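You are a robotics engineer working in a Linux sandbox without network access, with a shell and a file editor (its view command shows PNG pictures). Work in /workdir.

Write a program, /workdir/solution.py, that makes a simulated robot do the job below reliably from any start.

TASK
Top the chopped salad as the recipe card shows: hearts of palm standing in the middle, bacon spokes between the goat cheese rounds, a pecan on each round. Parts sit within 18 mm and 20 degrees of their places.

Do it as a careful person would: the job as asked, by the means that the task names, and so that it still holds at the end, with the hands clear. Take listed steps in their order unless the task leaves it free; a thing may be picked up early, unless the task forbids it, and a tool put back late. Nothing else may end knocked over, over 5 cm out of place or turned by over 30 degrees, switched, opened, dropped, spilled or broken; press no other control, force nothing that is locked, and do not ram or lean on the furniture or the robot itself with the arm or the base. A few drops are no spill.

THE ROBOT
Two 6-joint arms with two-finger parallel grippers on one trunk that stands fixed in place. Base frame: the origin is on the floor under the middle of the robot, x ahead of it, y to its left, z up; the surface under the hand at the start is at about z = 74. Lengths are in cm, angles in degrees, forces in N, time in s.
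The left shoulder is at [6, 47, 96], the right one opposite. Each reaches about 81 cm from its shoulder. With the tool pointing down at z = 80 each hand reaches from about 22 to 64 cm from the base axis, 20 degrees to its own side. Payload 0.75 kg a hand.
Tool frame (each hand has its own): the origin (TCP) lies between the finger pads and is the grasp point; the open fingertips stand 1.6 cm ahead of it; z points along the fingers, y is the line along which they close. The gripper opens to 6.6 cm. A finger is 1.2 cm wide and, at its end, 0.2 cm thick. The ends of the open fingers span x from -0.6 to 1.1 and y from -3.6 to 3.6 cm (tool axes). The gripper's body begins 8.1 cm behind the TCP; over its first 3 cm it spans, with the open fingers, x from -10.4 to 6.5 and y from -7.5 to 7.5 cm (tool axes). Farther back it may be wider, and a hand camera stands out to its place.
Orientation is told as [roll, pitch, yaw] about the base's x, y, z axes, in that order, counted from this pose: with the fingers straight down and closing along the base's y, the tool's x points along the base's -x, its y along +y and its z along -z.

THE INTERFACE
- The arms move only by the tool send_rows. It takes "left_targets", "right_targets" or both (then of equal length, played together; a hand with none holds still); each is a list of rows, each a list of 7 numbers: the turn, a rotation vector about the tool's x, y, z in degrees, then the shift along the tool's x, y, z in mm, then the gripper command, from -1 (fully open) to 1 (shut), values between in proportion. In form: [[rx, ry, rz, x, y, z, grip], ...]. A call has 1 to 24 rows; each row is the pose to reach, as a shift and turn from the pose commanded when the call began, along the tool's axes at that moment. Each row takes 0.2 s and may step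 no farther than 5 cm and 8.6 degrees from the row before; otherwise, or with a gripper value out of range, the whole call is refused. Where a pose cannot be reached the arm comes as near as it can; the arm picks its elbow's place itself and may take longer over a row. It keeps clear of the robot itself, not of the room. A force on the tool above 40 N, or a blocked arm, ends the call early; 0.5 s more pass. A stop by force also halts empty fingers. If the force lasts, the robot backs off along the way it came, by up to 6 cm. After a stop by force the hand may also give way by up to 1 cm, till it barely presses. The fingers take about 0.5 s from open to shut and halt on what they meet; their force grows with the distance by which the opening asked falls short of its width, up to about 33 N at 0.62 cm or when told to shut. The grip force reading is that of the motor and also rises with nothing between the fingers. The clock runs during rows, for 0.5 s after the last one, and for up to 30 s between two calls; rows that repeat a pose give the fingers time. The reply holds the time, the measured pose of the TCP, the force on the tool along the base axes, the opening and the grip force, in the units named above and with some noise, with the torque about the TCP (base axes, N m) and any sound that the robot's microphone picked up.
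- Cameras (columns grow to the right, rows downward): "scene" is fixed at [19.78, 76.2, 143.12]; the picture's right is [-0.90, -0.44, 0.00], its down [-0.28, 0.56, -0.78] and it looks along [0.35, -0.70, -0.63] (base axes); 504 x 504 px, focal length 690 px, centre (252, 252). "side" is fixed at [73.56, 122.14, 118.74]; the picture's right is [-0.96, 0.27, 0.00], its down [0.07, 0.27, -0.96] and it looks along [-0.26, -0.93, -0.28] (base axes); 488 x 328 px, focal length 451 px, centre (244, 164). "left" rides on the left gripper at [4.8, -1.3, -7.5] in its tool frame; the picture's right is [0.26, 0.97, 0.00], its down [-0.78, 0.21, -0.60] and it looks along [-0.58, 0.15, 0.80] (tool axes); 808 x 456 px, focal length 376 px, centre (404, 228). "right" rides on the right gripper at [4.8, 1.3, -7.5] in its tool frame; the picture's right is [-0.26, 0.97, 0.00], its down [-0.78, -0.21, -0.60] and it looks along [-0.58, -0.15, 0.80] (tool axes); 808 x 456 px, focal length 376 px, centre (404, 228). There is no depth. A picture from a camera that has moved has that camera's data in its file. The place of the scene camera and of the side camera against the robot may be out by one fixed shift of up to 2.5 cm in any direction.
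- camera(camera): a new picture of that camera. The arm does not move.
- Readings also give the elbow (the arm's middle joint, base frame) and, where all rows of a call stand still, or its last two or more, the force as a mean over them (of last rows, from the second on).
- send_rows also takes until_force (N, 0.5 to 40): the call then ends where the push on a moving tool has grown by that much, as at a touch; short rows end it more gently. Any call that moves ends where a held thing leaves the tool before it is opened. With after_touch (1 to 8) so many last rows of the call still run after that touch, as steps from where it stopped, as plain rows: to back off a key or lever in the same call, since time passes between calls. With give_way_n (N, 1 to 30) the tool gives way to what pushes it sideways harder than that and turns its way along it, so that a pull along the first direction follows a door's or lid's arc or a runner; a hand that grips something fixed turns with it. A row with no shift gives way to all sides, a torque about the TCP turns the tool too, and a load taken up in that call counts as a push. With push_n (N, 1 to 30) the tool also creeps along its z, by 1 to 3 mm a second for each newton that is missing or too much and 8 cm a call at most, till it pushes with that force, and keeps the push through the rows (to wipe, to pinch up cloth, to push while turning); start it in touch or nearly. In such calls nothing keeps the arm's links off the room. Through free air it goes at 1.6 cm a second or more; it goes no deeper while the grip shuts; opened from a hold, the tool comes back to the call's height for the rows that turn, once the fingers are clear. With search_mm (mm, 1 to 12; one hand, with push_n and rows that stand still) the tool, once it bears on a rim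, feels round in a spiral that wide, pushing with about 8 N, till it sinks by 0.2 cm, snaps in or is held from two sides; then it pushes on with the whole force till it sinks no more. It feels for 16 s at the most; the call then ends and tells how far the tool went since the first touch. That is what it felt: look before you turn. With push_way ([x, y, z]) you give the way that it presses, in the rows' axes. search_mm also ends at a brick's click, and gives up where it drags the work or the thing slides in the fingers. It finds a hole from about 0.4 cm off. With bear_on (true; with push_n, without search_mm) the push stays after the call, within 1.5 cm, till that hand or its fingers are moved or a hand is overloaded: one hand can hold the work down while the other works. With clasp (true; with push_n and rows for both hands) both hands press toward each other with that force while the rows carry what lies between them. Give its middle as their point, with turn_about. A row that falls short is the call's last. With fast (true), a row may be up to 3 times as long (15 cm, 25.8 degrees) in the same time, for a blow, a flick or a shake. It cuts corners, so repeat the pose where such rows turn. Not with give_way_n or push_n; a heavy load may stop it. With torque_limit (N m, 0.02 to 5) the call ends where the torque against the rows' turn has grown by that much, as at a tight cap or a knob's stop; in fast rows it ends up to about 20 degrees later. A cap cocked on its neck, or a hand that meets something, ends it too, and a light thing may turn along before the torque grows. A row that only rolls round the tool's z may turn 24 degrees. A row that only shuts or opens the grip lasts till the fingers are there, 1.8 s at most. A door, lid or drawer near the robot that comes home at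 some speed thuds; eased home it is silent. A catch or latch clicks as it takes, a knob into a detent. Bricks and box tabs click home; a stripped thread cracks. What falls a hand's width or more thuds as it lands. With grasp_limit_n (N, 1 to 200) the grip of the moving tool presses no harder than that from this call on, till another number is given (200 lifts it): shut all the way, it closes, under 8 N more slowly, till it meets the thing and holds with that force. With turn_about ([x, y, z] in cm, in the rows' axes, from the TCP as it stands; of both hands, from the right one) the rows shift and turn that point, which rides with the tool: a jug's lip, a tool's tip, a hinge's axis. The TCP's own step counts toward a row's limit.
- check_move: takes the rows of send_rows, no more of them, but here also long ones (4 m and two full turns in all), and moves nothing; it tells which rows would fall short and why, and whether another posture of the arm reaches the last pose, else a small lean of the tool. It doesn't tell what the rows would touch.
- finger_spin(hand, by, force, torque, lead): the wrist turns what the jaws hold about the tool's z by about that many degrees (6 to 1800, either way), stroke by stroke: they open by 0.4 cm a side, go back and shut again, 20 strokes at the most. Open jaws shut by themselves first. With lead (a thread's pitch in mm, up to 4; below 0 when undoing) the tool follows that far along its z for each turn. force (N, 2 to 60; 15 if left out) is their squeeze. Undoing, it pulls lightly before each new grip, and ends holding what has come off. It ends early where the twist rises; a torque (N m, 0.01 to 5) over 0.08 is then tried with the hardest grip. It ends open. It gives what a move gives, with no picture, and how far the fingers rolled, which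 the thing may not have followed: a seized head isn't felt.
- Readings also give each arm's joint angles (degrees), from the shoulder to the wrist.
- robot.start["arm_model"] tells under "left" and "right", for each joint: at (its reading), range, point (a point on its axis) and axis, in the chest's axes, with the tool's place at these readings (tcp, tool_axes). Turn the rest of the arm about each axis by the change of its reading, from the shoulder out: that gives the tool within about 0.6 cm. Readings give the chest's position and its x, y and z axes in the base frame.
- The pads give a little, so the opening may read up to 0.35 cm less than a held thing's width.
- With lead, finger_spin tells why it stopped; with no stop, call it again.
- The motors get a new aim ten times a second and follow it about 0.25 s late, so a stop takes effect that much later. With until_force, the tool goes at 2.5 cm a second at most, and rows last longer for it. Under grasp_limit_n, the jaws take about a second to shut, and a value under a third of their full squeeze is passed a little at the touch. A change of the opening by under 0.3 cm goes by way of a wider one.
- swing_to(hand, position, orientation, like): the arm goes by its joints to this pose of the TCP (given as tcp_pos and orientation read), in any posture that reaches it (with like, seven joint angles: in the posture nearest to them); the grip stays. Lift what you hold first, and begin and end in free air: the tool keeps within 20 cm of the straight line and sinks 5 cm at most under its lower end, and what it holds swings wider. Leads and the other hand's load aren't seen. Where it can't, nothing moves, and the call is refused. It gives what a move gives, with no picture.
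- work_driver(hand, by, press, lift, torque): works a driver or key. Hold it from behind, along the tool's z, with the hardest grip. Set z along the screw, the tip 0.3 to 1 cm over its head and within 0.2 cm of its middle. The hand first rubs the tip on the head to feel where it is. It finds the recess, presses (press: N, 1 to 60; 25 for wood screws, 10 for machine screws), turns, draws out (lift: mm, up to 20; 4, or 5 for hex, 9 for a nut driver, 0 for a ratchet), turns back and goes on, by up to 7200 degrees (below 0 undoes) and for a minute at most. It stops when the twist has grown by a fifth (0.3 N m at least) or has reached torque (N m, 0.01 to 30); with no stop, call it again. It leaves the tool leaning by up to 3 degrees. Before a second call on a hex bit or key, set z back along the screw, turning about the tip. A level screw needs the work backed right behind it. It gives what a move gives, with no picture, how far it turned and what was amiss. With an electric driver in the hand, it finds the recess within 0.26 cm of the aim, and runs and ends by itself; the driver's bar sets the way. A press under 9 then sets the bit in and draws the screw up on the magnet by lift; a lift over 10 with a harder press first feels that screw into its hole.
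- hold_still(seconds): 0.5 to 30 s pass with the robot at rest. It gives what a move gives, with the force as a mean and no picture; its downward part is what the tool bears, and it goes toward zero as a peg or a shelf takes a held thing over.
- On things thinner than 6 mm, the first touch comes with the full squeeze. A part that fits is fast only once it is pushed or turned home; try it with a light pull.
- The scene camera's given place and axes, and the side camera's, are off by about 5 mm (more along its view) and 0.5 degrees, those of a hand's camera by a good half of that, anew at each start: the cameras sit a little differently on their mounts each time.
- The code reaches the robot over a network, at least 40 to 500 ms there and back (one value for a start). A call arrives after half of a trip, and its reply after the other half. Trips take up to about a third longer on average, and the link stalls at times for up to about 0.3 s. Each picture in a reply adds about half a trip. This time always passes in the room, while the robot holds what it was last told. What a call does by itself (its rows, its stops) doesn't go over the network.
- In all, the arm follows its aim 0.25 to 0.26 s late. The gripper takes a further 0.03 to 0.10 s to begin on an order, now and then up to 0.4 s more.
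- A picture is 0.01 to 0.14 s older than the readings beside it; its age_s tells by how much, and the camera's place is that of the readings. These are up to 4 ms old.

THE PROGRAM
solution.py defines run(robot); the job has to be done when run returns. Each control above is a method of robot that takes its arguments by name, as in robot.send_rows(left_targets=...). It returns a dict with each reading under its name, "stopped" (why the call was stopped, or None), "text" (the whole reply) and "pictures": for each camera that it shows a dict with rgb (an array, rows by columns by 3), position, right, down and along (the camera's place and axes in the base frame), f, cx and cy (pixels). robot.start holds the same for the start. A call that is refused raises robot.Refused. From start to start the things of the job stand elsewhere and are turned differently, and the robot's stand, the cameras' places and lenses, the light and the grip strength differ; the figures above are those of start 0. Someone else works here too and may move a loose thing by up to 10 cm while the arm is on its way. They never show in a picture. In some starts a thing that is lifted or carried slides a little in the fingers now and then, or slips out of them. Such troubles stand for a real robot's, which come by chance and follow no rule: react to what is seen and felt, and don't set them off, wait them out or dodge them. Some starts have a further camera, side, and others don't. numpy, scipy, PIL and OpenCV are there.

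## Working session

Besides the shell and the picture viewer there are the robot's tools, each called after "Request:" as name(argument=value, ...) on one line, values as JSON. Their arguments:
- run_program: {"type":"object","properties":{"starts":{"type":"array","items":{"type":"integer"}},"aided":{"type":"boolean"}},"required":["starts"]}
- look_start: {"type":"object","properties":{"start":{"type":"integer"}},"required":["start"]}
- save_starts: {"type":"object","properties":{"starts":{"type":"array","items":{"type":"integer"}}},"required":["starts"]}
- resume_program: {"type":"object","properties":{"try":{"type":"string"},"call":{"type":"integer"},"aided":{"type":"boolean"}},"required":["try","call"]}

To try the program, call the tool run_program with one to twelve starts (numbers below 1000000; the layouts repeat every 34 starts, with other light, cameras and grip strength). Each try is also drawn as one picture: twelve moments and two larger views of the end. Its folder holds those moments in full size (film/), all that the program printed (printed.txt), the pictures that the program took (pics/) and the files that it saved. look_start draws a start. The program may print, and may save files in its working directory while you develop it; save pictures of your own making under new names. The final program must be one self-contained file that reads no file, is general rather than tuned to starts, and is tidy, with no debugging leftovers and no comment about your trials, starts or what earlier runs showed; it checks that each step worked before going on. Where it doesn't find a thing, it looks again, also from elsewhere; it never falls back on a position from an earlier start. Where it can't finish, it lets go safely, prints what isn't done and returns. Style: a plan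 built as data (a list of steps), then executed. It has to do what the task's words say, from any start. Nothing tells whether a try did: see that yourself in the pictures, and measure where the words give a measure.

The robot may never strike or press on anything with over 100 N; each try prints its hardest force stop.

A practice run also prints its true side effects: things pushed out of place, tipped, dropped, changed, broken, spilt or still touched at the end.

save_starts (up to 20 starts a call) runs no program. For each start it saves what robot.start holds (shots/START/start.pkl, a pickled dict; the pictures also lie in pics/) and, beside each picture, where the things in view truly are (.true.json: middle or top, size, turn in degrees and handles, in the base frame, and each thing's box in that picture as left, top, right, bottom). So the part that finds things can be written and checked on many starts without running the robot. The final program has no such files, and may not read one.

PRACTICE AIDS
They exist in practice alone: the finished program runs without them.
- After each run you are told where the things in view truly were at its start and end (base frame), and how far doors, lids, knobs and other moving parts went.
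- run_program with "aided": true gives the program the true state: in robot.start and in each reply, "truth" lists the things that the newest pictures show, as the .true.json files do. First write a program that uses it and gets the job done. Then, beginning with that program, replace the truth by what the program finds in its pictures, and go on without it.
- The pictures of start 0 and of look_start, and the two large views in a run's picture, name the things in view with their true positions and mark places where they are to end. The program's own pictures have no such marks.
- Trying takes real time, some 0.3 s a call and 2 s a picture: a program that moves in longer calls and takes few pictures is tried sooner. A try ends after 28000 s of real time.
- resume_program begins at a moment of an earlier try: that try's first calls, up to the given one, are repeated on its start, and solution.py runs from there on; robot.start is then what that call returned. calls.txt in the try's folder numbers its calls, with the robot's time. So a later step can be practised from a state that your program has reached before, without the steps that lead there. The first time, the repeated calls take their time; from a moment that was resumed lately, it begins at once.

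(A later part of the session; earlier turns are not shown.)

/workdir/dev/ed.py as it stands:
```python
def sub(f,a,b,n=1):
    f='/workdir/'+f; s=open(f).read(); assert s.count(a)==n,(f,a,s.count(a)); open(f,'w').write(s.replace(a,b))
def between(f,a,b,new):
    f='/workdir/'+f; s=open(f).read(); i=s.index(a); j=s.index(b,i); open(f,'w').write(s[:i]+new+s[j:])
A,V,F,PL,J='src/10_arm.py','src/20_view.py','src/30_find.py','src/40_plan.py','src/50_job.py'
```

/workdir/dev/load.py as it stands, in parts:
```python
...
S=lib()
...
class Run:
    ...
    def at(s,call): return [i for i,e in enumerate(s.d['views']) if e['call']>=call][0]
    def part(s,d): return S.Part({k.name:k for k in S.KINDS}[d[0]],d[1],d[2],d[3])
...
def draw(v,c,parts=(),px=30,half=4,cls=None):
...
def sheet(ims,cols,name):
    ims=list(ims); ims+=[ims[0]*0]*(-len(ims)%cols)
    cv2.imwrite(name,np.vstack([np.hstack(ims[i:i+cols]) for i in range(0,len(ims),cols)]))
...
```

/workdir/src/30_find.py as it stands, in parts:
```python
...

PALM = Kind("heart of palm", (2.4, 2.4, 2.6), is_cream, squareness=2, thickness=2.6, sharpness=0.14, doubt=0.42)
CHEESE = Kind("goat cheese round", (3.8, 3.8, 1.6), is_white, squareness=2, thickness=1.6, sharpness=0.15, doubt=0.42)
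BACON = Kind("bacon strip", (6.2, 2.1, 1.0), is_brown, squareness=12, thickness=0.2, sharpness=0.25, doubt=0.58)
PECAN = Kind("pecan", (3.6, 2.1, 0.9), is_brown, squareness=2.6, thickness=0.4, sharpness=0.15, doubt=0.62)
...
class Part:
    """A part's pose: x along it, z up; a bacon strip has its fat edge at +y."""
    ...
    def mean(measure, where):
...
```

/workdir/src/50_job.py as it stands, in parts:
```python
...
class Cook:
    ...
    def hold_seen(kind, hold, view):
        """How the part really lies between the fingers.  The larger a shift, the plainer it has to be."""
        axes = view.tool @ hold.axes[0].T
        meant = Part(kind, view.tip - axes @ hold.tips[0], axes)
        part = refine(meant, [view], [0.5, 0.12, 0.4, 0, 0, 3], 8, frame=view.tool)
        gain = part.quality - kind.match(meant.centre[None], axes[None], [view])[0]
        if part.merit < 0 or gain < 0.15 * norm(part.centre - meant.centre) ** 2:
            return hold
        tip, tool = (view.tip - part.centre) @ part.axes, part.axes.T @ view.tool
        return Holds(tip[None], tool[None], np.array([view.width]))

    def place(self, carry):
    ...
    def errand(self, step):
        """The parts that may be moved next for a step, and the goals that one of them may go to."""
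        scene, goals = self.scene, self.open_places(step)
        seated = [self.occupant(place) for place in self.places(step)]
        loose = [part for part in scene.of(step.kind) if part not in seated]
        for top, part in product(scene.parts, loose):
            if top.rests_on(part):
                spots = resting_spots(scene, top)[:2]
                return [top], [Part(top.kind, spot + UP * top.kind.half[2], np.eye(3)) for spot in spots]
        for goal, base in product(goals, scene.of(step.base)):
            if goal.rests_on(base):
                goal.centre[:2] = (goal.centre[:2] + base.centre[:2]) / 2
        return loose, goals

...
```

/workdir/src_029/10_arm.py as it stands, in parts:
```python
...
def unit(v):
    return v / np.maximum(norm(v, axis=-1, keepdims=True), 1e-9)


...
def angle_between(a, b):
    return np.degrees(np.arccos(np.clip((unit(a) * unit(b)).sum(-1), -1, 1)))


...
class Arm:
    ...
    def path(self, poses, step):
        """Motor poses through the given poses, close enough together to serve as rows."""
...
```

```bash
cd /workdir && grep -n -E "REVIEW|SURVEY|AGAIN|  ->|study|cands|PICK|placed|picked|!call" runs/035_start140/trace.txt | tail -48 | cut -c1-200
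```

```text
177: 863.4 PICK call 415 left cost 0.6 p[33.01 -9.01 74.45] t0 y150 q1.00 => p[53.15  5.07 78.85] t0 y120 q0.00
181: 883.6   picked True w 2.02
185: 901.1   placed True p[53.12  5.22 78.85] t0 y122 q0.99 err [-0.03  0.14  0.  ]  TRUE[53.   4.6 78.9] t0 y-56
186: 901.1 PICK call 437 right cost 0.5 p[ 43.19 -30.59  75.35] t0 y8 q0.98 => p[53.21 -6.78 78.85] t0 y-119 q0.00
190: 920.5   picked True w 1.98
194: 937.0   placed True p[53.22 -6.85 78.85] t0 y-119 q1.00 err [ 0.   -0.07 -0.  ]  TRUE[53.  -7.5 78.9] t0 y59
195: 937.0 REVIEW
196: 950.7 AGAIN call 465 p[62.72 -0.6  78.84] t0 y1 q0.98
197: 968.3   study p[62.72 -0.6  78.84] t0 y1 q0.98 -> p[62.52 -0.85 79.17] t0 y155 q0.47  TRUE[62.5 -1.4 78.9] t0 y3
198: 968.3   cands p[62.59 -0.63 78.81] t0 y3 q0.88 ; p[52.72  6.64 77.14] t0 y72 q0.19
199: 968.3   -> p[62.59 -0.63 78.81] t0 y3 q0.88 TRUE[62.5 -1.4 78.9] t0 y3
201: 968.3 AGAIN call 473 g[62.95 -0.58 78.13] t33 y-22 q0.69
202: 985.4   study g[62.95 -0.58 78.13] t33 y-22 q0.69 -> g[63.01 -0.52 78.08] t29 y-42 q0.68  TRUE[62.9 -1.4 77.6] t0 y-101
203: 985.4   -> g[63.01 -0.52 78.08] t29 y-42 q0.68 TRUE[62.9 -1.4 77.6] t0 y-101
204: 985.4 SURVEY
205:1082.0   cands g[63.08 -0.59 77.53] t0 y-16 q0.51 ; g[46.05  3.87 77.44] t80 y75 q0.35
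206:1109.3   study g[63.08 -0.59 77.53] t0 y-16 q0.51 -> g[63.18 -0.63 77.49] t0 y-22 q0.55  TRUE[62.9 -1.4 77.6] t0 y-101
220:1109.3 REVIEW
222:1123.6 AGAIN call 549 g[62.99 -0.56 78.1 ] t31 y-41 q0.71
223:1144.7   study g[62.99 -0.56 78.1 ] t31 y-41 q0.71 -> g[63.   -0.55 78.14] t32 y-43 q0.64  TRUE[62.9 -1.4 77.6] t0 y-101
224:1144.7   -> g[63.   -0.55 78.14] t32 y-43 q0.64 TRUE[62.9 -1.4 77.6] t0 y-101
225:1144.7 SURVEY
226:1240.9   cands g[62.99 -0.49 78.11] t30 y-24 q0.66 ; g[45.9  -7.56 77.04] t10 y-14 q0.38
240:1240.9 AGAIN call 610 g[62.99 -0.49 78.11] t30 y-24 q0.66
241:1266.5   study g[62.99 -0.49 78.11] t30 y-24 q0.66 -> g[63.04 -0.54 78.  ] t32 y-11 q0.66  TRUE[62.9 -1.4 77.6] t0 y-101
242:1266.5   -> g[63.04 -0.54 78.  ] t32 y-11 q0.66 TRUE[62.9 -1.4 77.6] t0 y-101
243:1266.5 SURVEY
244:1362.0   cands g[63.09 -0.59 77.51] t0 y-16 q0.47 ; g[ 55.41 -16.31  74.55] t0 y-18 q0.30
245:1385.2   study g[63.09 -0.59 77.51] t0 y-16 q0.47 -> g[63.18 -0.6  77.52] t0 y-10 q0.55  TRUE[62.9 -1.4 77.6] t0 y-101
259:1385.2 REVIEW
261:1399.5 AGAIN call 686 g[62.97 -0.6  78.12] t33 y-30 q0.73
262:1419.0   study g[62.97 -0.6  78.12] t33 y-30 q0.73 -> g[63.06 -0.53 78.  ] t32 y-33 q0.66  TRUE[62.9 -1.4 77.6] t0 y-101
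263:1419.0   -> g[63.06 -0.53 78.  ] t32 y-33 q0.66 TRUE[62.9 -1.4 77.6] t0 y-101
264:1419.0 SURVEY
265:1514.8   cands g[63.07 -0.61 77.52] t0 y-24 q0.46 ; g[46.08  3.9  77.35] t79 y65 q0.35
266:1540.2   study g[63.07 -0.61 77.52] t0 y-24 q0.46 -> g[63.14 -0.64 77.55] t0 y-15 q0.54  TRUE[62.9 -1.4 77.6] t0 y-101
280:1540.2 REVIEW
282:1554.7 AGAIN call 763 g[63.02 -0.53 78.02] t31 y-30 q0.69
283:1574.8   study g[63.02 -0.53 78.02] t31 y-30 q0.69 -> g[63.05 -0.55 78.  ] t32 y-22 q0.67  TRUE[62.9 -1.4 77.6] t0 y-101
284:1574.8   -> g[63.05 -0.55 78.  ] t32 y-22 q0.67 TRUE[62.9 -1.4 77.6] t0 y-101
285:1574.8 SURVEY
286:1670.8   cands g[63.06 -0.63 77.56] t0 y-10 q0.53 ; g[ 55.42 -16.27  74.72] t0 y-32 q0.30
287:1696.7   study g[63.06 -0.63 77.56] t0 y-10 q0.53 -> g[63.17 -0.59 77.51] t0 y-25 q0.54  TRUE[62.9 -1.4 77.6] t0 y-101
301:1696.7 REVIEW
303:1711.0 AGAIN call 839 g[62.99 -0.55 78.03] t32 y-21 q0.70
304:1731.7   study g[62.99 -0.55 78.03] t32 y-21 q0.70 -> g[63.03 -0.56 78.09] t33 y-33 q0.66  TRUE[62.9 -1.4 77.6] t0 y-101
305:1731.7   -> g[63.03 -0.56 78.09] t33 y-33 q0.66 TRUE[62.9 -1.4 77.6] t0 y-101
306:1731.7 SURVEY
```

```bash
cd /workdir && awk '/PICK.* c\[|PICK.* p\[/{f=1} f' runs/035_start141/trace.txt | grep -v -E "^ +[hbgp]\[" | cut -c1-220 | head -60
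```

```text
 728.2 PICK call 369 right cost 3.3 p[ 42.02 -23.49  75.26] t40 y96 q1.00 => p[64.84 -5.7  78.85] t0 y-3 q0.00
 740.9   confirm p[ 41.99 -23.51  75.26] t40 y96 q1.00  TRUE[ 42.1 -22.9  75.4] t40 y96
 746.7   ease [ 41.96 -23.25  74.84] lean3 slack 14.4 short [ 0.02 -0.04 -0.04] calls 3 aim-pose [-0.29 -0.06 -0.88] sup 7.8
 751.1   grip calls 3 slid [-0.45 -0.08  0.11] sup 0.0 g 9.6
 751.1   picked True w 2.04
 758.7   hold  w 2.04 shift [-0.31  0.1  -0.95] turn [-0.    0.    5.54]
 766.0   ease [65.72 -5.66 78.8 ] lean51 slack 0.4 short [-0.03 -0.09 -0.09] calls 5 aim-pose [-0.04 -0.33 -0.58] sup 2.5
 773.5   confirm None  TRUE[68.1 -1.2 76.1] t114 y-76
 773.5   placed False p[64.84 -5.7  78.85] t0 y-3 q0.00 err [0. 0. 0.]  TRUE[68.1 -1.2 76.1] t114 y-76
 773.5 AGAIN call 391 p[64.84 -5.7  78.85] t0 y-3 q0.00
 786.5   study p[64.84 -5.7  78.85] t0 y-3 q0.00 -> p[63.29 -4.3  79.03] t0 y153 q0.07  TRUE[68.1 -1.2 76.1] t114 y-76
 786.5   cands p[68.26 -2.14 76.  ] t79 y101 q0.82 ; p[ 78.94 -17.72  75.44] t89 y-16 q0.79
 786.5   -> p[68.26 -2.14 76.  ] t79 y101 q0.82 TRUE[68.1 -1.2 76.1] t114 y-76
 786.5 PICK call 399 right cost 3.9 p[ 43.43 -33.25  75.38] t0 y102 q0.96 => p[64.84 -5.7  78.85] t0 y-3 q0.00
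 797.2   confirm p[ 43.38 -33.43  75.38] t0 y102 q1.00  TRUE[ 43.7 -32.8  75.5] t0 y103
 801.8   ease [ 43.46 -33.76  75.15] lean37 slack 13.7 short [-0.   -0.21 -0.24] calls 3 aim-pose [-0.21 -0.35 -1.1 ] sup 7.0
 806.4   grip calls 3 slid [-0.03 -0.48  0.09] sup -0.7 g 9.9
 806.4   picked True w 1.98
 813.5   hold  w 1.98 shift [-0.27 -0.01 -0.44] turn [-0.   -0.    0.39]
 822.0   ease [65.67 -5.65 79.32] lean46 slack 1.1 short [ 0.07 -0.08  0.2 ] calls 7 aim-pose [ 0.29 -0.13  0.47] sup 1.8
 827.7   confirm p[65.12 -5.82 78.77] t0 y3 q0.97  TRUE[64.9 -4.8 78.9] t0 y-176
 827.7   placed True p[65.12 -5.82 78.77] t0 y3 q0.97 err [ 0.28 -0.12 -0.08]  TRUE[64.9 -4.8 78.9] t0 y-176
 827.7 PICK call 422 right cost 3.4 p[ 41.47 -42.45  75.38] t0 y179 q0.94 => p[55.25  0.83 78.85] t0 y116 q0.00
 843.0   confirm p[ 41.47 -42.65  75.39] t0 y179 q0.99  TRUE[ 41.9 -42.1  75.5] t0 y1
 847.3   ease [ 41.46 -42.98  75.15] lean37 slack 16.6 short [-0.06 -0.1  -0.26] calls 3 aim-pose [ 0.01 -0.14 -0.2 ] sup 7.5
 851.9   grip calls 3 slid [-0.11 -0.23  0.05] sup 1.4 g 9.5
 851.9   picked True w 3.45
 860.4   hold unseen w 3.45 shift [0. 0. 0.] turn [0. 0. 0.]
 864.7   ease [55.55  0.98 79.39] lean38 slack 2.2 short [-0.03  0.08 -0.06] calls 3 aim-pose [-0.21  0.48  0.56] sup 2.0
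 871.2   confirm p[55.15  0.6  78.82] t0 y118 q0.91  TRUE[54.9  1.4 78.9] t0 y120
 871.2   placed True p[55.15  0.6  78.82] t0 y118 q0.91 err [-0.1  -0.23 -0.03]  TRUE[54.9  1.4 78.9] t0 y120
 871.2 AGAIN call 442 p[68.26 -2.14 76.  ] t79 y101 q0.82
 889.1   study p[68.26 -2.14 76.  ] t79 y101 q0.82 -> p[68.23 -2.04 75.9 ] t89 y107 q0.79  TRUE[68.1 -1.2 76.1] t114 y-76
 889.1   -> p[68.23 -2.04 75.9 ] t89 y107 q0.79 TRUE[68.1 -1.2 76.1] t114 y-76
 889.1 SURVEY
 990.3   cands p[66.88 -2.13 76.49] t0 y44 q0.74 ; p[44.45 55.85 74.17] t0 y179 q0.34
 990.3 plate [58.4 -5.2 76.8] -3 
 990.3 AGAIN call 502 p[66.88 -2.13 76.49] t0 y44 q0.74
1016.1   study p[66.88 -2.13 76.49] t0 y44 q0.74 -> p[67.08 -2.91 76.94] t0 y63 q0.34  TRUE[68.1 -1.2 76.1] t114 y-76
1016.1   cands p[67.62 -2.37 76.57] t0 y104 q0.87 ; p[54.51  3.04 75.81] t84 y-13 q0.54
1016.1   -> p[67.62 -2.37 76.57] t0 y104 q0.87 TRUE[68.1 -1.2 76.1] t114 y-76
1016.1 SURVEY
1114.4   cands p[68.33 -2.27 75.98] t80 y100 q0.80 ; p[53.65 55.81 74.13] t0 y178 q0.37
1114.4 plate [58.4 -5.2 76.8] -3 
1114.4 AGAIN call 563 p[68.33 -2.27 75.98] t80 y100 q0.80
1137.8   study p[68.33 -2.27 75.98] t80 y100 q0.80 -> p[67.8  -2.25 76.47] t16 y102 q0.86  TRUE[68.1 -1.2 76.1] t114 y-76
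1137.8   -> p[67.8  -2.25 76.47] t16 y102 q0.86 TRUE[68.1 -1.2 76.1] t114 y-76
1137.8 SURVEY
1234.1   cands p[66.76 -1.9  76.45] t0 y29 q0.70 ; p[52.81 55.81 74.12] t0 y178 q0.36
1253.7   study p[66.76 -1.9  76.45] t0 y29 q0.70 -> p[67.51 -2.74 76.77] t0 y98 q0.40  TRUE[68.1 -1.2 76.1] t114 y-76
1272.3   study p[52.81 55.81 74.12] t0 y178 q0.36 -> p[52.81 56.31 74.  ] t0 y177 q0.21  TRUE[54.9  1.4 78.9] t0 y120
1284.6   study p[61.36 55.74 74.1 ] t0 y0 q0.33 -> p[60.98 56.22 74.01] t0 y178 q0.21  TRUE[54.9  1.4 78.9] t0 y120
1296.7   study p[40.35 55.9  74.16] t0 y179 q0.32 -> p[38.72 56.42 74.  ] t0 y1 q0.20  TRUE[54.9  1.4 78.9] t0 y120
1308.2   study p[45.03 55.83 74.2 ] t0 y178 q0.32 -> p[44.25 56.39 73.97] t0 y-179 q0.22  TRUE[54.9  1.4 78.9] t0 y120
1395.1   cands p[67.11 -1.   76.26] t0 y132 q0.73 ; p[69.95 55.6  74.22] t0 y1 q0.34
1416.3   study p[67.11 -1.   76.26] t0 y132 q0.73 -> p[67.55 -2.3  76.67] t0 y106 q0.40  TRUE[68.1 -1.2 76.1] t114 y-76
1437.6   study p[69.95 55.6  74.22] t0 y1 q0.34 -> p[70.6  56.17 74.06] t0 y176 q0.24  TRUE[54.9  1.4 78.9] t0 y120
1449.7   study p[49.67 55.82 74.18] t0 y179 q0.34 -> p[49.82 56.32 74.01] t0 y176 q0.20  TRUE[54.9  1.4 78.9] t0 y120
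1461.7   study p[40.18 55.75 74.46] t0 y0 q0.31 -> p[39.35 55.54 74.85] t89 y-179 q0.14  TRUE[54.9  1.4 78.9] t0 y120
1474.5   study p[62.55 55.81 74.22] t0 y15 q0.31 -> p[62.44 56.21 74.02] t0 y178 q0.21  TRUE[54.9  1.4 78.9] t0 y120
```

```bash
cd /workdir && cat > dev/e3.py <<'E'
from load import *
R=Run('035_start141')
i0=R.at(369); ims=[]
for e in R.events:
    if i0<=e['view']<=i0+2: print(e['tag'],e['view'],R[e['view']].call)
for i in range(i0,i0+4):
    v=R[i]; print(i,v.call,v.tip,[ (t['centre'],t['tilt'],t['yaw']) for t in v.truth or [] if 'pecan' in t['name']])
    im=v.rgb[:,:,::-1]; ims.append(cv2.resize(im,(808,456)))
sheet(ims,2,'/tmp/e3.png')
for n,c in R.d['calls']:
    if 369<=n<=391: print(n,c['clock'],c['right_tcp_pos'],c['right_orientation'],c['right_width'],c['right_finger_force'],c['right_contact_force'])
E
python3 dev/e3.py
```

```text
study 77 369
again 77 369
confirm 78 372
hold 79 382
77 369 [ 41.22 -16.92  88.75] [([42.1, -22.9, 75.4], 40, 96.0), ([43.7, -32.6, 75.5], 0, 103.0), ([41.8, -41.9, 75.5], 0, 1.0)]
78 372 [ 42.42 -24.95  82.83] [([42.1, -22.9, 75.4], 40, 96.0), ([41.8, -41.9, 75.5], 0, 1.0)]
79 382 [65.12 -5.92 84.27] [([65.2, -5.2, 84.7], 25, -8.0), ([41.9, -42.1, 75.5], 0, 1.0)]
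80 391 [57.23 -3.3  92.06] [([68.1, -1.2, 76.1], 114, -76.0), ([41.9, -42.1, 75.5], 0, 1.0)]
370 738.9 [42.65, -22.04, 87.14] [-0.9, 3.5, 65.7] 6.56 0.0 [2.8, 1.2, 0.8]
371 740.9 [42.68, -23.61, 84.34] [1.2, 3.7, 102.5] 6.56 0.0 [1.6, 1.1, 2.6]
373 742.5 [42.22, -22.18, 79.13] [1.4, 3.5, 102.7] 4.75 0.1 [0.3, -1.4, 3.0]
374 744.9 [42.11, -21.96, 76.93] [1.4, 3.6, 102.7] 4.15 0.1 [-0.1, -0.2, 0.5]
375 746.7 [42.0, -21.96, 76.37] [1.4, 3.6, 102.7] 3.93 0.4 [1.4, 2.0, 6.8]
376 747.5 [41.7, -22.07, 76.41] [2.2, 3.9, 103.0] 3.93 0.4 [-0.1, 0.7, -2.0]
377 749.9 [41.58, -22.04, 76.45] [2.5, 3.9, 103.0] 2.04 9.3 [0.4, 1.1, 0.2]
378 751.1 [41.58, -22.04, 76.47] [2.5, 3.9, 103.0] 2.04 9.6 [-0.4, 0.3, 0.1]
379 752.6 [41.45, -22.25, 80.35] [3.2, 4.4, 103.0] 2.04 9.7 [-0.7, -0.9, -3.0]
380 757.2 [61.5, -6.54, 85.95] [0.6, -41.7, 15.6] 2.04 10.1 [-5.6, -4.4, 0.5]
381 758.7 [63.66, -4.79, 85.85] [11.4, -45.7, 1.4] 2.04 9.4 [-7.0, -6.3, 1.9]
383 760.4 [64.08, -4.02, 83.0] [-4.1, -51.5, 15.7] 2.04 9.4 [-7.4, -7.2, 2.2]
384 762.0 [64.03, -4.08, 81.26] [-4.3, -52.0, 16.2] 2.04 10.1 [1.9, 1.9, 0.6]
385 763.2 [63.96, -4.15, 80.65] [-4.2, -52.3, 16.1] 2.04 9.8 [1.1, 1.6, 1.8]
386 764.8 [63.98, -4.08, 80.48] [-4.0, -52.6, 16.2] 2.02 9.4 [1.1, 0.7, 2.5]
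387 766.0 [63.98, -4.1, 80.41] [-4.0, -52.8, 16.3] 2.01 10.0 [2.1, 2.9, 1.8]
388 767.4 [63.94, -4.08, 80.4] [-4.9, -52.6, 17.5] 3.8 0.1 [-0.8, -0.2, 4.4]
389 769.2 [63.7, -4.63, 83.28] [-6.2, -50.1, 17.7] 3.8 0.2 [0.7, -0.8, -3.9]
390 773.5 [56.0, -2.93, 93.39] [33.8, 9.0, -68.6] 6.61 0.1 [1.7, 0.5, -2.2]
```

View /tmp/e3.png

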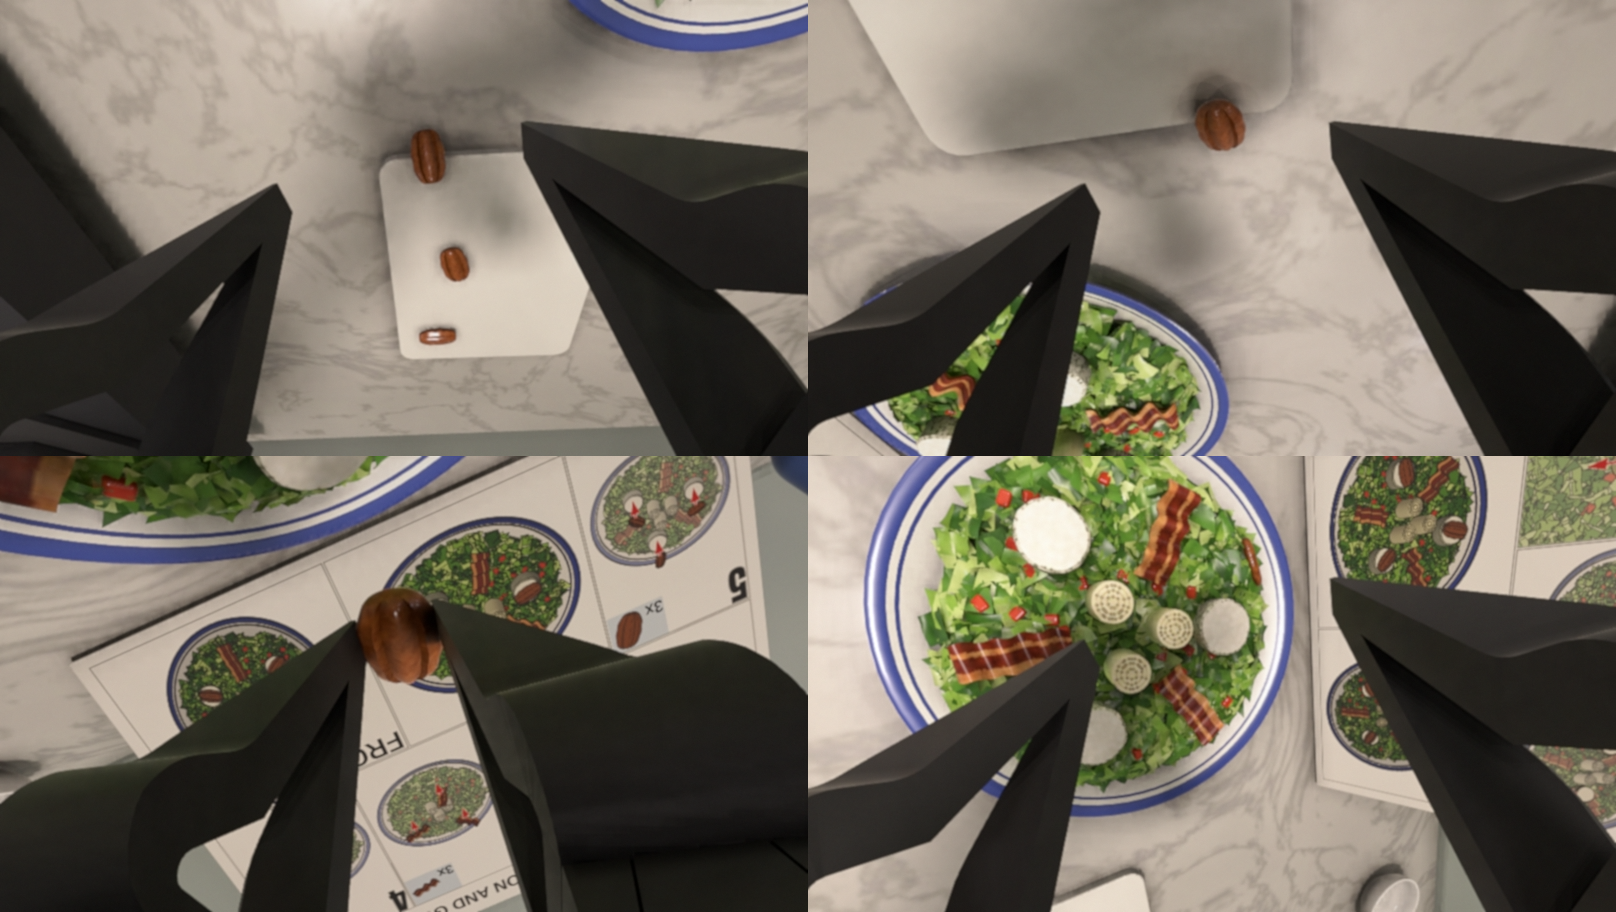

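```bash
cd /workdir && cat > dev/h1.py <<'E'
# collect in-hand views with truth
from load import *
import pickle
from multiprocessing import Pool
KN={k.name:k for k in S.KINDS}
TN={'heart of palm':'heart','goat cheese round':'goat','bacon strip':'bacon','pecan':'candied'}
def one(name):
    out=[]
    try:
        R=Run(name); ev=R.events
        sc=[e for e in ev if e['tag']=='scene'][0]
        for n,e in enumerate(ev):
            if e['tag']!='hold': continue
            v=R[e['view']]
            T=[t for t in v.truth or [] if t['name'].startswith(TN[e['kind']])]
            if not T: continue
            t=min(T,key=lambda t:np.linalg.norm(t['centre']-v.tip))
            if np.linalg.norm(t['centre']-v.tip)>4: continue
            nxt=[x for x in ev[n+1:n+3] if x['tag']=='confirm']
            off=None
            if nxt and nxt[0]['part']:
                w=R[nxt[0]['view']]; U=[u for u in w.truth or [] if u['name'].startswith(TN[e['kind']])]
                if U:
                    u=min(U,key=lambda u:np.linalg.norm(u['centre']-nxt[0]['part'][1])); off=np.array(u['centre'])-nxt[0]['part'][1]
            out.append(dict(run=name,view=e['view'],kind=e['kind'],nominal=e['nominal'],seen=e['seen'],tip=v.tip,tool=v.tool,place=v.place,true=t,off=off,
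                 goal=nxt[0]['prior'] if nxt else None,after=nxt[0]['part'] if nxt else None))
    except Exception as x: print(name,repr(x))
    return out
names=[os.path.basename(os.path.dirname(f)) for f in sorted(glob.glob('/workdir/runs/0[23]*/log.pkl'))]
names=[n for n in names if n[:3] in('021','022','023','026','027','035')]
with Pool(2) as p: out=sum(p.map(one,names),[])
pickle.dump(out,open('/workdir/cache/holds2.pkl','wb')); print(len(names),len(out))
E
time python3 dev/h1.py; sed -n '/^class View/,/^def calibrate/p' src/20_view.py | head -90
```

```text
53 757
class View:
    """A hand camera's picture, with the camera's calibrated pose."""

    def __init__(self, arm, picture):
        self.arm, self.rgb, self.width, self.cover = arm, picture["rgb"], arm.width, None
        self.focal, self.centre = picture["f"], np.array([picture["cx"], picture["cy"]]) - 0.5
        axes = camera_axes(picture) @ arm.mount_axes.T
        self.reading = (picture["position"] - axes @ arm.mount_place, axes)
        self.locate()
        fingers = np.zeros(self.rgb.shape[:2], np.uint8)
        for side in (-1, 1):
            outline = self.tip + ((FINGER + [0, self.width / 2, 0]) * [1, side, 1] - TIP) @ self.tool.T
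            cv2.fillConvexPoly(fingers, cv2.convexHull(self.project(outline).astype(np.int32)), 1)
        clear = ~dilate(fingers | (dilate(fingers, 41) & self.dark_parts()), 9)
        self.masked = np.dstack([cv2.GaussianBlur(self.rgb, (0, 0), 0.7), clear.astype(np.uint8) * 255])

    def locate(self):
        self.place, self.axes = self.arm.true_camera(*self.reading, self.arm.errors)
        self.tip, self.tool = self.arm.true_pose(*self.reading)

    def depth(self, points):
        return (points - self.place) @ self.axes[:, 2]

    def project(self, points):
        local = (points - self.place) @ self.axes
        return local[..., :2] / np.maximum(local[..., 2:], 0.05) * self.focal + self.centre

    def rays(self, pixels):
        """Directions of pixels in the camera's own axes."""
        flat = (pixels - self.centre) / self.focal
        return np.concatenate([flat, np.ones_like(flat[..., :1])], axis=-1)

    def colours(self, points):
        """Brightness, yellowness and redness against the marble's, and whether each point is in view."""
        pixels = self.project(points)
        values = sample(self.masked, pixels)
        clear = values[..., 3] > 250
        if self.cover:
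            clear &= (points[..., 2] > self.cover[0]) | (sample(self.cover[1], pixels) == 0)
        return np.log(values[..., :3] + 10) @ OPPONENTS - self.arm.marble, clear

    def glare(self, colours):
        """How nearly colours are washed out to plain white."""
        return ramp(np.exp(colours[..., 0] + self.arm.marble[0]) - 10, 244, 253)

    def hiding(self, hulls, cover=None):
        """This view with the given bodies, and what lies under a level cover, counted as out of view."""
        view = copy(self)
        view.masked = self.masked.copy()
        view.masked[self.silhouette(hulls), 3] = 0
        if cover is not None:
            view.cover = cover[0, 2], self.silhouette([cover]).astype(np.uint8)
        return view

    def silhouette(self, hulls):
        mask = np.zeros(self.rgb.shape[:2], np.uint8)
        for hull in hulls:
            if self.depth(hull).min() > 1:
                cv2.fillConvexPoly(mask, cv2.convexHull(self.project(hull).astype(np.int32)), 1)
        return dilate(mask, 3)

    def dark_parts(self):
        """The large dark regions that reach the picture's lower edge: the fingers."""
        value = blur(self.rgb.max(axis=2), 0.8)
        dark = ~dilate(value > np.percentile(value, 25) + 38, 3)
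        _, labels = cv2.connectedComponents(dilate(dark, 3).astype(np.uint8))
        return np.isin(labels, [n for n in np.unique(labels[-1]) if n])

    def fingertip_corner(self, side):
        """Ray to the outer corner of an open finger's tip, or None if it doesn't stand out."""
        expected = self.project(self.tip + self.tool @ (TIP_CORNER * [1, side, 1] - TIP))
        pixels = np.argwhere(self.dark_parts())[:, ::-1]
        pixels = pixels[norm(pixels - expected, axis=1) < 55]
        if len(pixels) < 100:
            return None
        corner = pixels[np.argmax(pixels @ [-0.7 * side, -1])]
        return self.rays(corner.astype(float)) if norm(corner - expected) < 40 else None

    def vein_features(self):
        """SIFT features of the bare marble, seen from above: table points, rays and descriptors."""
        scale, size = 11.0, 640
        middle = self.place[:2] + self.axes[:2, 2] * 14
        offsets = (np.arange(size) - size / 2) / scale
        grid = np.stack(np.broadcast_arrays(middle[0] + offsets[None], middle[1] + offsets[:, None], TABLE), axis=-1)
        colour = sample(blur(self.rgb, 0.8), self.project(grid))
        grey = colour.mean(axis=2)
        inside = (grid[..., 0] > 20) & (grid[..., 0] < 72) & (abs(grid[..., 1]) < 56)
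        inside &= (norm(grid - self.place, axis=2) < 48) & (grey > 65)
        if inside.sum() < 5000:
            return None
real	1m57.655s
user	2m55.361s
sys	0m22.980s
```

```bash
cd /workdir && cat > dev/h2.py <<'E'
from load import *
H=pickle.load(open('/workdir/cache/holds2.pkl','rb'))
import collections
offs=collections.defaultdict(list)
for h in H:
    if h['off'] is not None: offs[h['run']].append(h['off'])
def pose(h,key):
    tips,axes,w=h[key]; A=h['tool']@axes[0].T; return h['tip']-A@tips[0],A
for kind in ('pecan','bacon strip','goat cheese round','heart of palm'):
    rows=[]
    for h in H:
        if h['kind']!=kind: continue
        off=h['off'] if h['off'] is not None and np.linalg.norm(h['off'])<1.5 else np.median(offs[h['run']],axis=0)
        t=np.array(h['true']['centre'])-off
        (c0,A0),(c1,A1)=pose(h,'nominal'),pose(h,'seen')
        ray=S.unit(c0-h['place']); face=S.angle_between(-ray,A0[:,2])
        rows.append((h,np.linalg.norm((c0-t)[:2]),np.linalg.norm((c1-t)[:2]),face,S.angle_between(A0[:,2],S.UP),h['true']['tilt'],(c1-c0)@ray,(t-c0)@ray,np.linalg.norm(np.cross(c1-c0,ray)),np.linalg.norm(np.cross(t-c0,ray)),h['nominal'][2][0]))
    a=np.array([r[1:] for r in rows]); print(kind,len(a),'nominal',np.percentile(a[:,0],[50,90,99]),'seen',np.percentile(a[:,1],[50,90,99]))
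    for lo,hi in((0,20),(20,45),(45,60),(60,180)):
        m=(a[:,2]>=lo)&(a[:,2]<hi)
        if m.sum()>2: print('   face',lo,hi,m.sum(),'nom',np.percentile(a[m,0],[50,90,100]),'seen',np.percentile(a[m,1],[50,90,100]),'ray shift seen mean/sd %.2f %.2f true %.2f %.2f corr %.2f'%(a[m,5].mean(),a[m,5].std(),a[m,6].mean(),a[m,6].std(),np.corrcoef(a[m,5],a[m,6])[0,1]))
    if kind=='pecan':
        for r in sorted(rows,key=lambda r:-r[2])[:10]: print('     ',r[0]['run'],r[0]['view'],np.array(r[1:]))
E
python3 dev/h2.py
```

```text
pecan 196 nominal [0.23 0.42 0.64] seen [0.15 0.34 0.46]
   face 0 20 47 nom [0.25 0.4  0.44] seen [0.14 0.29 0.42] ray shift seen mean/sd 0.07 0.14 true 0.14 0.21 corr 0.28
   face 20 45 94 nom [0.19 0.39 0.77] seen [0.13 0.26 0.41] ray shift seen mean/sd 0.10 0.15 true 0.06 0.21 corr 0.44
   face 45 60 28 nom [0.23 0.43 0.58] seen [0.18 0.38 0.45] ray shift seen mean/sd 0.16 0.19 true 0.04 0.23 corr 0.15
   face 60 180 27 nom [0.25 0.52 0.64] seen [0.22 0.43 1.07] ray shift seen mean/sd -0.02 0.20 true -0.16 0.23 corr -0.13
      035_start141 79 [ 0.64  1.07 64.16 14.32 25.   -0.72  0.44  0.7   0.62  2.1 ]
      035_start140 83 [ 0.51  0.58 70.75 15.1  14.    0.11 -0.5   0.23  0.12  2.1 ]
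      023_start89 78 [ 0.58  0.45 49.91  1.55  2.    0.21 -0.38  0.43  0.44  2.1 ]
      035_start1024 80 [ 0.56  0.44 69.58 14.46 15.   -0.06 -0.51  0.22  0.21  2.1 ]
      023_start73 78 [ 0.19  0.43 63.6   1.38  1.    0.29 -0.24  0.05  0.05  3.6 ]
      027_start85 78 [ 0.29  0.43 49.58  1.49  2.    0.45 -0.2   0.26  0.21  2.1 ]
      035_start1024 89 [ 0.42  0.42 15.17  1.24  3.    0.    0.1   0.    0.41  2.1 ]
      023_start92 72 [ 0.22  0.41 50.97  1.07  1.    0.4  -0.21  0.18  0.09  2.1 ]
      023_start92 75 [ 0.51  0.41 29.89  0.81  2.    0.13 -0.42  0.26  0.35  2.1 ]
      035_start150 129 [ 0.22  0.4  64.14  2.23  6.    0.1  -0.25  0.27  0.47  3.6 ]
bacon strip 223 nominal [0.21 0.5  0.81] seen [0.17 0.34 0.61]
   face 0 20 48 nom [0.23 0.49 0.6 ] seen [0.14 0.25 0.38] ray shift seen mean/sd 0.07 0.22 true 0.13 0.22 corr 0.65
   face 20 45 115 nom [0.18 0.44 1.2 ] seen [0.19 0.32 1.16] ray shift seen mean/sd 0.07 0.19 true 0.05 0.27 corr 0.45
   face 45 60 16 nom [0.21 0.37 0.53] seen [0.11 0.29 0.33] ray shift seen mean/sd -0.05 0.19 true -0.00 0.19 corr 0.58
   face 60 180 44 nom [0.27 0.54 1.01] seen [0.21 0.4  0.65] ray shift seen mean/sd -0.13 0.34 true -0.09 0.30 corr 0.66
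goat cheese round 168 nominal [0.16 0.33 0.48] seen [0.14 0.34 0.71]
   face 0 20 67 nom [0.17 0.31 0.47] seen [0.09 0.19 0.38] ray shift seen mean/sd 0.26 0.18 true 0.12 0.15 corr 0.51
   face 20 45 56 nom [0.15 0.38 0.64] seen [0.14 0.31 0.73] ray shift seen mean/sd 0.14 0.20 true 0.01 0.17 corr 0.23
   face 45 60 15 nom [0.15 0.26 0.28] seen [0.2  0.32 0.36] ray shift seen mean/sd 0.15 0.14 true -0.02 0.09 corr 0.52
   face 60 180 30 nom [0.18 0.31 0.41] seen [0.25 0.5  1.1 ] ray shift seen mean/sd 0.17 0.23 true -0.03 0.15 corr 0.38
heart of palm 170 nominal [0.17 0.34 0.54] seen [0.15 0.35 0.58]
   face 0 20 94 nom [0.16 0.33 0.58] seen [0.14 0.23 0.77] ray shift seen mean/sd 0.16 0.20 true -0.06 0.17 corr 0.49
   face 20 45 22 nom [0.19 0.34 0.42] seen [0.24 0.47 0.65] ray shift seen mean/sd 0.27 0.29 true -0.05 0.16 corr 0.16
   face 45 60 20 nom [0.19 0.32 0.55] seen [0.32 0.43 0.53] ray shift seen mean/sd 0.15 0.24 true -0.13 0.09 corr 0.62
   face 60 180 34 nom [0.16 0.34 0.41] seen [0.1  0.24 0.54] ray shift seen mean/sd -0.04 0.15 true -0.11 0.15 corr 0.38
```

```bash
cd /workdir && cat > dev/h3.py <<'E'
from load import *
H=pickle.load(open('/workdir/cache/holds2.pkl','rb'))
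import collections
offs=collections.defaultdict(list)
for h in H:
    if h['off'] is not None: offs[h['run']].append(h['off'])
def pose(h,key):
    tips,axes,w=h[key]; A=h['tool']@axes[0].T; return h['tip']-A@tips[0],A
for kind in ('pecan','bacon strip','goat cheese round','heart of palm'):
    D=[]
    for h in H:
        if h['kind']!=kind: continue
        off=h['off'] if h['off'] is not None and np.linalg.norm(h['off'])<1.5 else np.median(offs[h['run']],axis=0)
        t=np.array(h['true']['centre'])-off
        (c0,A0),(c1,A1)=pose(h,'nominal'),pose(h,'seen')
        ray=S.unit(c1-h['place']); D.append((c1-c0,t-c0,ray,A0[:,2],h['tool'][:,2]))
    s,t,ray,up,tz=map(np.array,zip(*D)); face=S.angle_between(-ray,up)
    al=(s*ray).sum(1,keepdims=True)*ray
    def rep(name,e):
        err=np.linalg.norm((e-t)[:,:2],axis=1); m=face>55
        print('  %-12s'%name,'rms %.3f'%np.sqrt((err**2).mean()),np.percentile(err,[90,98,100]),'| edge-on rms %.3f'%np.sqrt((err[m]**2).mean()),np.sort(err[m])[-3:],'| z rms %.2f'%np.sqrt(((e-t)[:,2]**2).mean()))
    print(kind)
    rep('nominal',s*0)
    for k in (1,0.6,0.3,0): rep('k=%.1f'%k,s-(1-k)*al)
    rep('k=.4 x.8',0.8*(s-0.5*al))
E
python3 dev/h3.py
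```

```text
pecan
  nominal      rms 0.277 [0.42 0.57 0.77] | edge-on rms 0.319 [0.54 0.56 0.64] | z rms 0.23
  k=1.0        rms 0.211 [0.34 0.43 1.07] | edge-on rms 0.313 [0.44 0.58 1.07] | z rms 0.20
  k=0.6        rms 0.199 [0.31 0.4  0.82] | edge-on rms 0.284 [0.46 0.53 0.82] | z rms 0.19
  k=0.3        rms 0.198 [0.31 0.42 0.63] | edge-on rms 0.271 [0.47 0.5  0.63] | z rms 0.19
  k=0.0        rms 0.203 [0.32 0.42 0.49] | edge-on rms 0.268 [0.46 0.47 0.49] | z rms 0.20
  k=.4 x.8     rms 0.202 [0.31 0.42 0.73] | edge-on rms 0.283 [0.48 0.52 0.73] | z rms 0.19
bacon strip
  nominal      rms 0.306 [0.5  0.69 1.2 ] | edge-on rms 0.352 [0.64 0.83 1.01] | z rms 0.27
  k=1.0        rms 0.229 [0.34 0.48 1.16] | edge-on rms 0.262 [0.5  0.5  0.65] | z rms 0.21
  k=0.6        rms 0.220 [0.32 0.42 1.16] | edge-on rms 0.237 [0.44 0.49 0.51] | z rms 0.21
  k=0.3        rms 0.228 [0.33 0.48 1.17] | edge-on rms 0.263 [0.52 0.57 0.61] | z rms 0.22
  k=0.0        rms 0.246 [0.36 0.55 1.17] | edge-on rms 0.318 [0.58 0.75 0.92] | z rms 0.24
  k=.4 x.8     rms 0.224 [0.33 0.46 1.17] | edge-on rms 0.255 [0.48 0.52 0.59] | z rms 0.21
goat cheese round
  nominal      rms 0.215 [0.33 0.44 0.64] | edge-on rms 0.200 [0.34 0.41 0.41] | z rms 0.17
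  k=1.0        rms 0.221 [0.34 0.5  1.1 ] | edge-on rms 0.346 [0.5 0.7 1.1] | z rms 0.23
  k=0.6        rms 0.186 [0.26 0.44 0.89] | edge-on rms 0.270 [0.45 0.48 0.89] | z rms 0.19
  k=0.3        rms 0.170 [0.23 0.39 0.73] | edge-on rms 0.229 [0.39 0.47 0.73] | z rms 0.18
  k=0.0        rms 0.165 [0.23 0.39 0.59] | edge-on rms 0.211 [0.37 0.46 0.59] | z rms 0.20
  k=.4 x.8     rms 0.174 [0.26 0.4  0.73] | edge-on rms 0.236 [0.4  0.46 0.73] | z rms 0.17
heart of palm
  nominal      rms 0.224 [0.34 0.52 0.58] | edge-on rms 0.226 [0.41 0.46 0.55] | z rms 0.16
  k=1.0        rms 0.221 [0.35 0.54 0.77] | edge-on rms 0.223 [0.41 0.53 0.54] | z rms 0.26
  k=0.6        rms 0.196 [0.31 0.4  0.76] | edge-on rms 0.200 [0.37 0.4  0.41] | z rms 0.19
  k=0.3        rms 0.186 [0.27 0.4  0.76] | edge-on rms 0.198 [0.39 0.4  0.43] | z rms 0.16
  k=0.0        rms 0.183 [0.26 0.43 0.76] | edge-on rms 0.210 [0.44 0.46 0.49] | z rms 0.15
  k=.4 x.8     rms 0.182 [0.28 0.38 0.64] | edge-on rms 0.199 [0.37 0.38 0.43] | z rms 0.17
```

```bash
cd /workdir && python3 - <<'E'
import sys; sys.path.insert(0,'dev')
from ed import *
sub(J,"""            return hold
        tip, tool =""","""            return hold
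        ray = unit(part.centre - view.place)        # one view tells little about a shift along its ray
        part.centre -= 0.7 * ray * (ray @ (part.centre - meant.centre))
        tip, tool =""")
sub(J,"goal.centre[:2] = (goal.centre[:2] + base.centre[:2]) / 2","goal.centre[:2] = 0.25 * goal.centre[:2] + 0.75 * base.centre[:2]")
E
cat > dev/e4.py <<'E'
from load import *
R=Run('035_start140')
ev=[e for e in R.events if e['tag'] in('study','review') and R[e['view']].call>=460][:4]
ims=[]
rv=[e for e in R.events if e['tag']=='review']
for e in ev:
    print(e['tag'],e['view'],R[e['view']].call)
i=R.at(461)
e=[e for e in ev if e['tag']=='study'][1]; p=R.part(e['part'])
lev=S.Part(S.CHEESE,np.array([63.1,-0.6,77.55]),np.eye(3))
for k in range(e['view']-8,e['view']+1): ims.append(draw(R[k],p.centre,[p,lev],px=36,half=4))
sheet(ims,3,'/tmp/e4.png')
E
python3 dev/e4.py
```

```text
study 99 473
review 99 473
study 102 481
study 128 541
```

View /tmp/e4.png

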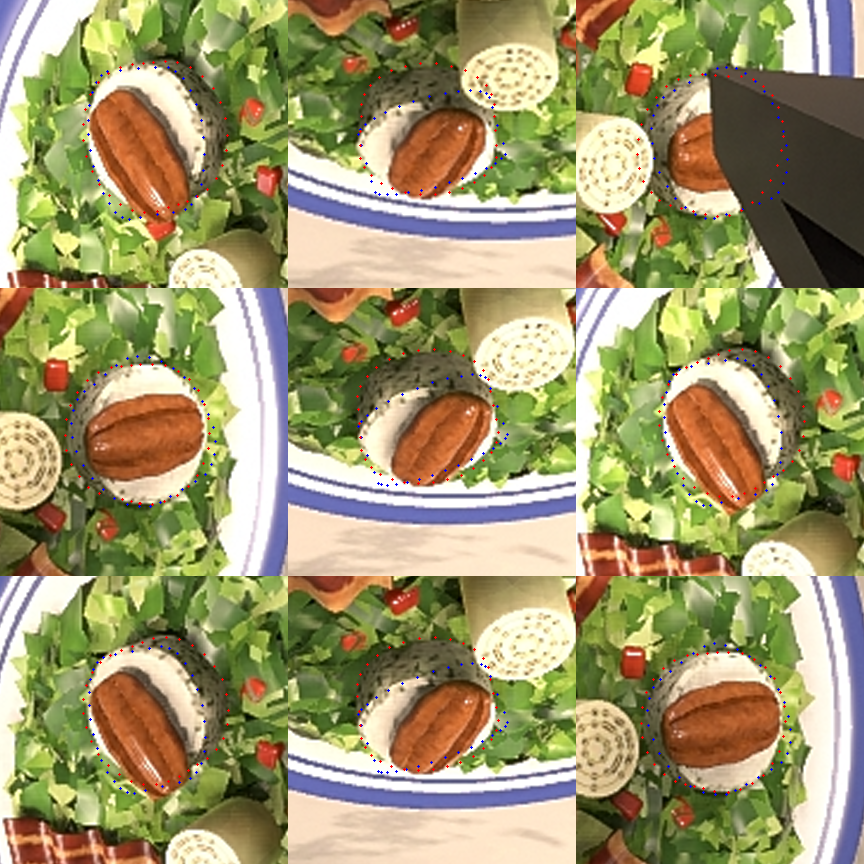

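```bash
cd /workdir && python3 - <<'E'
import re,glob,collections
est=collections.Counter(); ex=[]
for f in sorted(glob.glob('runs/0[123]*/trace.txt')):
    seen=set()
    for l in open(f):
        m=re.findall(r'(?:->|confirm) +([ghbp])\[([^\]]*)\] t(\d+) y-?\d+ q([\d.]+) +TRUE\[([^\]]*)\] t(\d+)',l)
        for k,c,t,q,tc,tt in m:
            t,tt=int(t),int(tt); tt=min(tt,180-tt)
            c=[float(x) for x in c.split()]; tc=[float(x) for x in tc.split()]
            if sum((a-b)**2 for a,b in zip(c,tc))>4: continue
            key=(k,round(tc[0]),round(tc[1]),t//10)
            if key in seen: continue
            seen.add(key)
            lean=9<t<81; tl=6<tt<84
            if lean or tl:
                est[k,lean,tl]+=1
                if k=='g' or (lean and not tl): ex.append((f[5:18],k,c,t,q,tt))
print(sorted(est.items()))
for e in ex[-40:]: print(e)
E
```

```text
[(('b', False, True), 11), (('b', True, False), 13), (('b', True, True), 29), (('g', True, False), 4), (('g', True, True), 15), (('h', False, True), 1), (('p', False, True), 3), (('p', True, False), 2), (('p', True, True), 29)]
('010_start19/t', 'g', [52.92, 48.52, 75.5], 27, '0.64', 21)
('013_start12/t', 'b', [73.18, -27.0, 74.7], 12, '0.97', 0)
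('013_start3/tr', 'g', [49.52, 45.38, 75.34], 20, '0.65', 20)
('013_start8/tr', 'b', [53.19, -5.97, 77.17], 29, '0.82', 0)
('014_start1/tr', 'g', [55.47, 44.28, 75.37], 26, '0.66', 23)
('018_start1/tr', 'g', [55.44, 44.32, 75.4], 26, '0.65', 23)
('019_start37/t', 'g', [49.52, 45.31, 75.4], 21, '0.65', 21)
('019_start49/t', 'g', [62.68, 1.15, 78.18], 30, '0.69', 0)
('020_start17/t', 'g', [55.26, 45.93, 75.52], 28, '0.70', 25)
('020_start20/t', 'p', [49.38, -1.37, 79.12], 25, '0.85', 0)
('020_start20/t', 'p', [50.15, -0.78, 79.18], 18, '0.83', 0)
('020_start20/t', 'g', [27.71, 3.5, 75.14], 18, '0.34', 0)
('021_start27/t', 'g', [56.3, 16.54, 76.35], 17, '0.68', 22)
('021_start29/t', 'g', [57.17, 45.17, 75.53], 22, '0.63', 19)
('022_start97/t', 'g', [57.28, 45.16, 75.36], 21, '0.74', 19)
('023_start71/t', 'g', [49.39, 45.55, 75.53], 32, '0.61', 21)
('023_start82/t', 'g', [52.23, 22.03, 75.71], 35, '0.74', 32)
('023_start87/t', 'g', [53.05, 48.67, 75.43], 24, '0.64', 21)
('027_start35/t', 'g', [55.4, 44.41, 75.45], 27, '0.68', 23)
('027_start85/t', 'g', [55.2, 45.86, 75.62], 27, '0.68', 25)
('030_start102/', 'b', [48.7, -35.14, 74.75], 19, '0.96', 0)
('030_start102/', 'b', [41.84, -23.24, 74.67], 22, '0.94', 0)
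('030_start104/', 'b', [45.78, -14.42, 74.46], 26, '0.90', 0)
('030_start104/', 'b', [60.28, -23.49, 74.66], 15, '0.93', 0)
('030_start108/', 'b', [40.8, -26.57, 74.61], 18, '0.93', 0)
('030_start111/', 'b', [53.17, -24.19, 74.68], 18, '0.91', 0)
('031_start119/', 'b', [56.57, -29.3, 74.97], 14, '0.86', 0)
('032_start115/', 'b', [33.23, -0.1, 75.04], 72, '0.59', 90)
('032_start118/', 'b', [38.1, -25.88, 75.17], 76, '0.53', 90)
('033_start115/', 'b', [37.86, -25.73, 74.65], 20, '0.87', 0)
('034_start114/', 'b', [72.94, -27.06, 74.65], 14, '0.80', 0)
('035_start140/', 'g', [63.01, -0.52, 78.08], 29, '0.68', 0)
('035_start140/', 'g', [63.0, -0.55, 78.14], 32, '0.64', 0)
('035_start150/', 'g', [52.17, 21.79, 75.85], 18, '0.67', 32)
```

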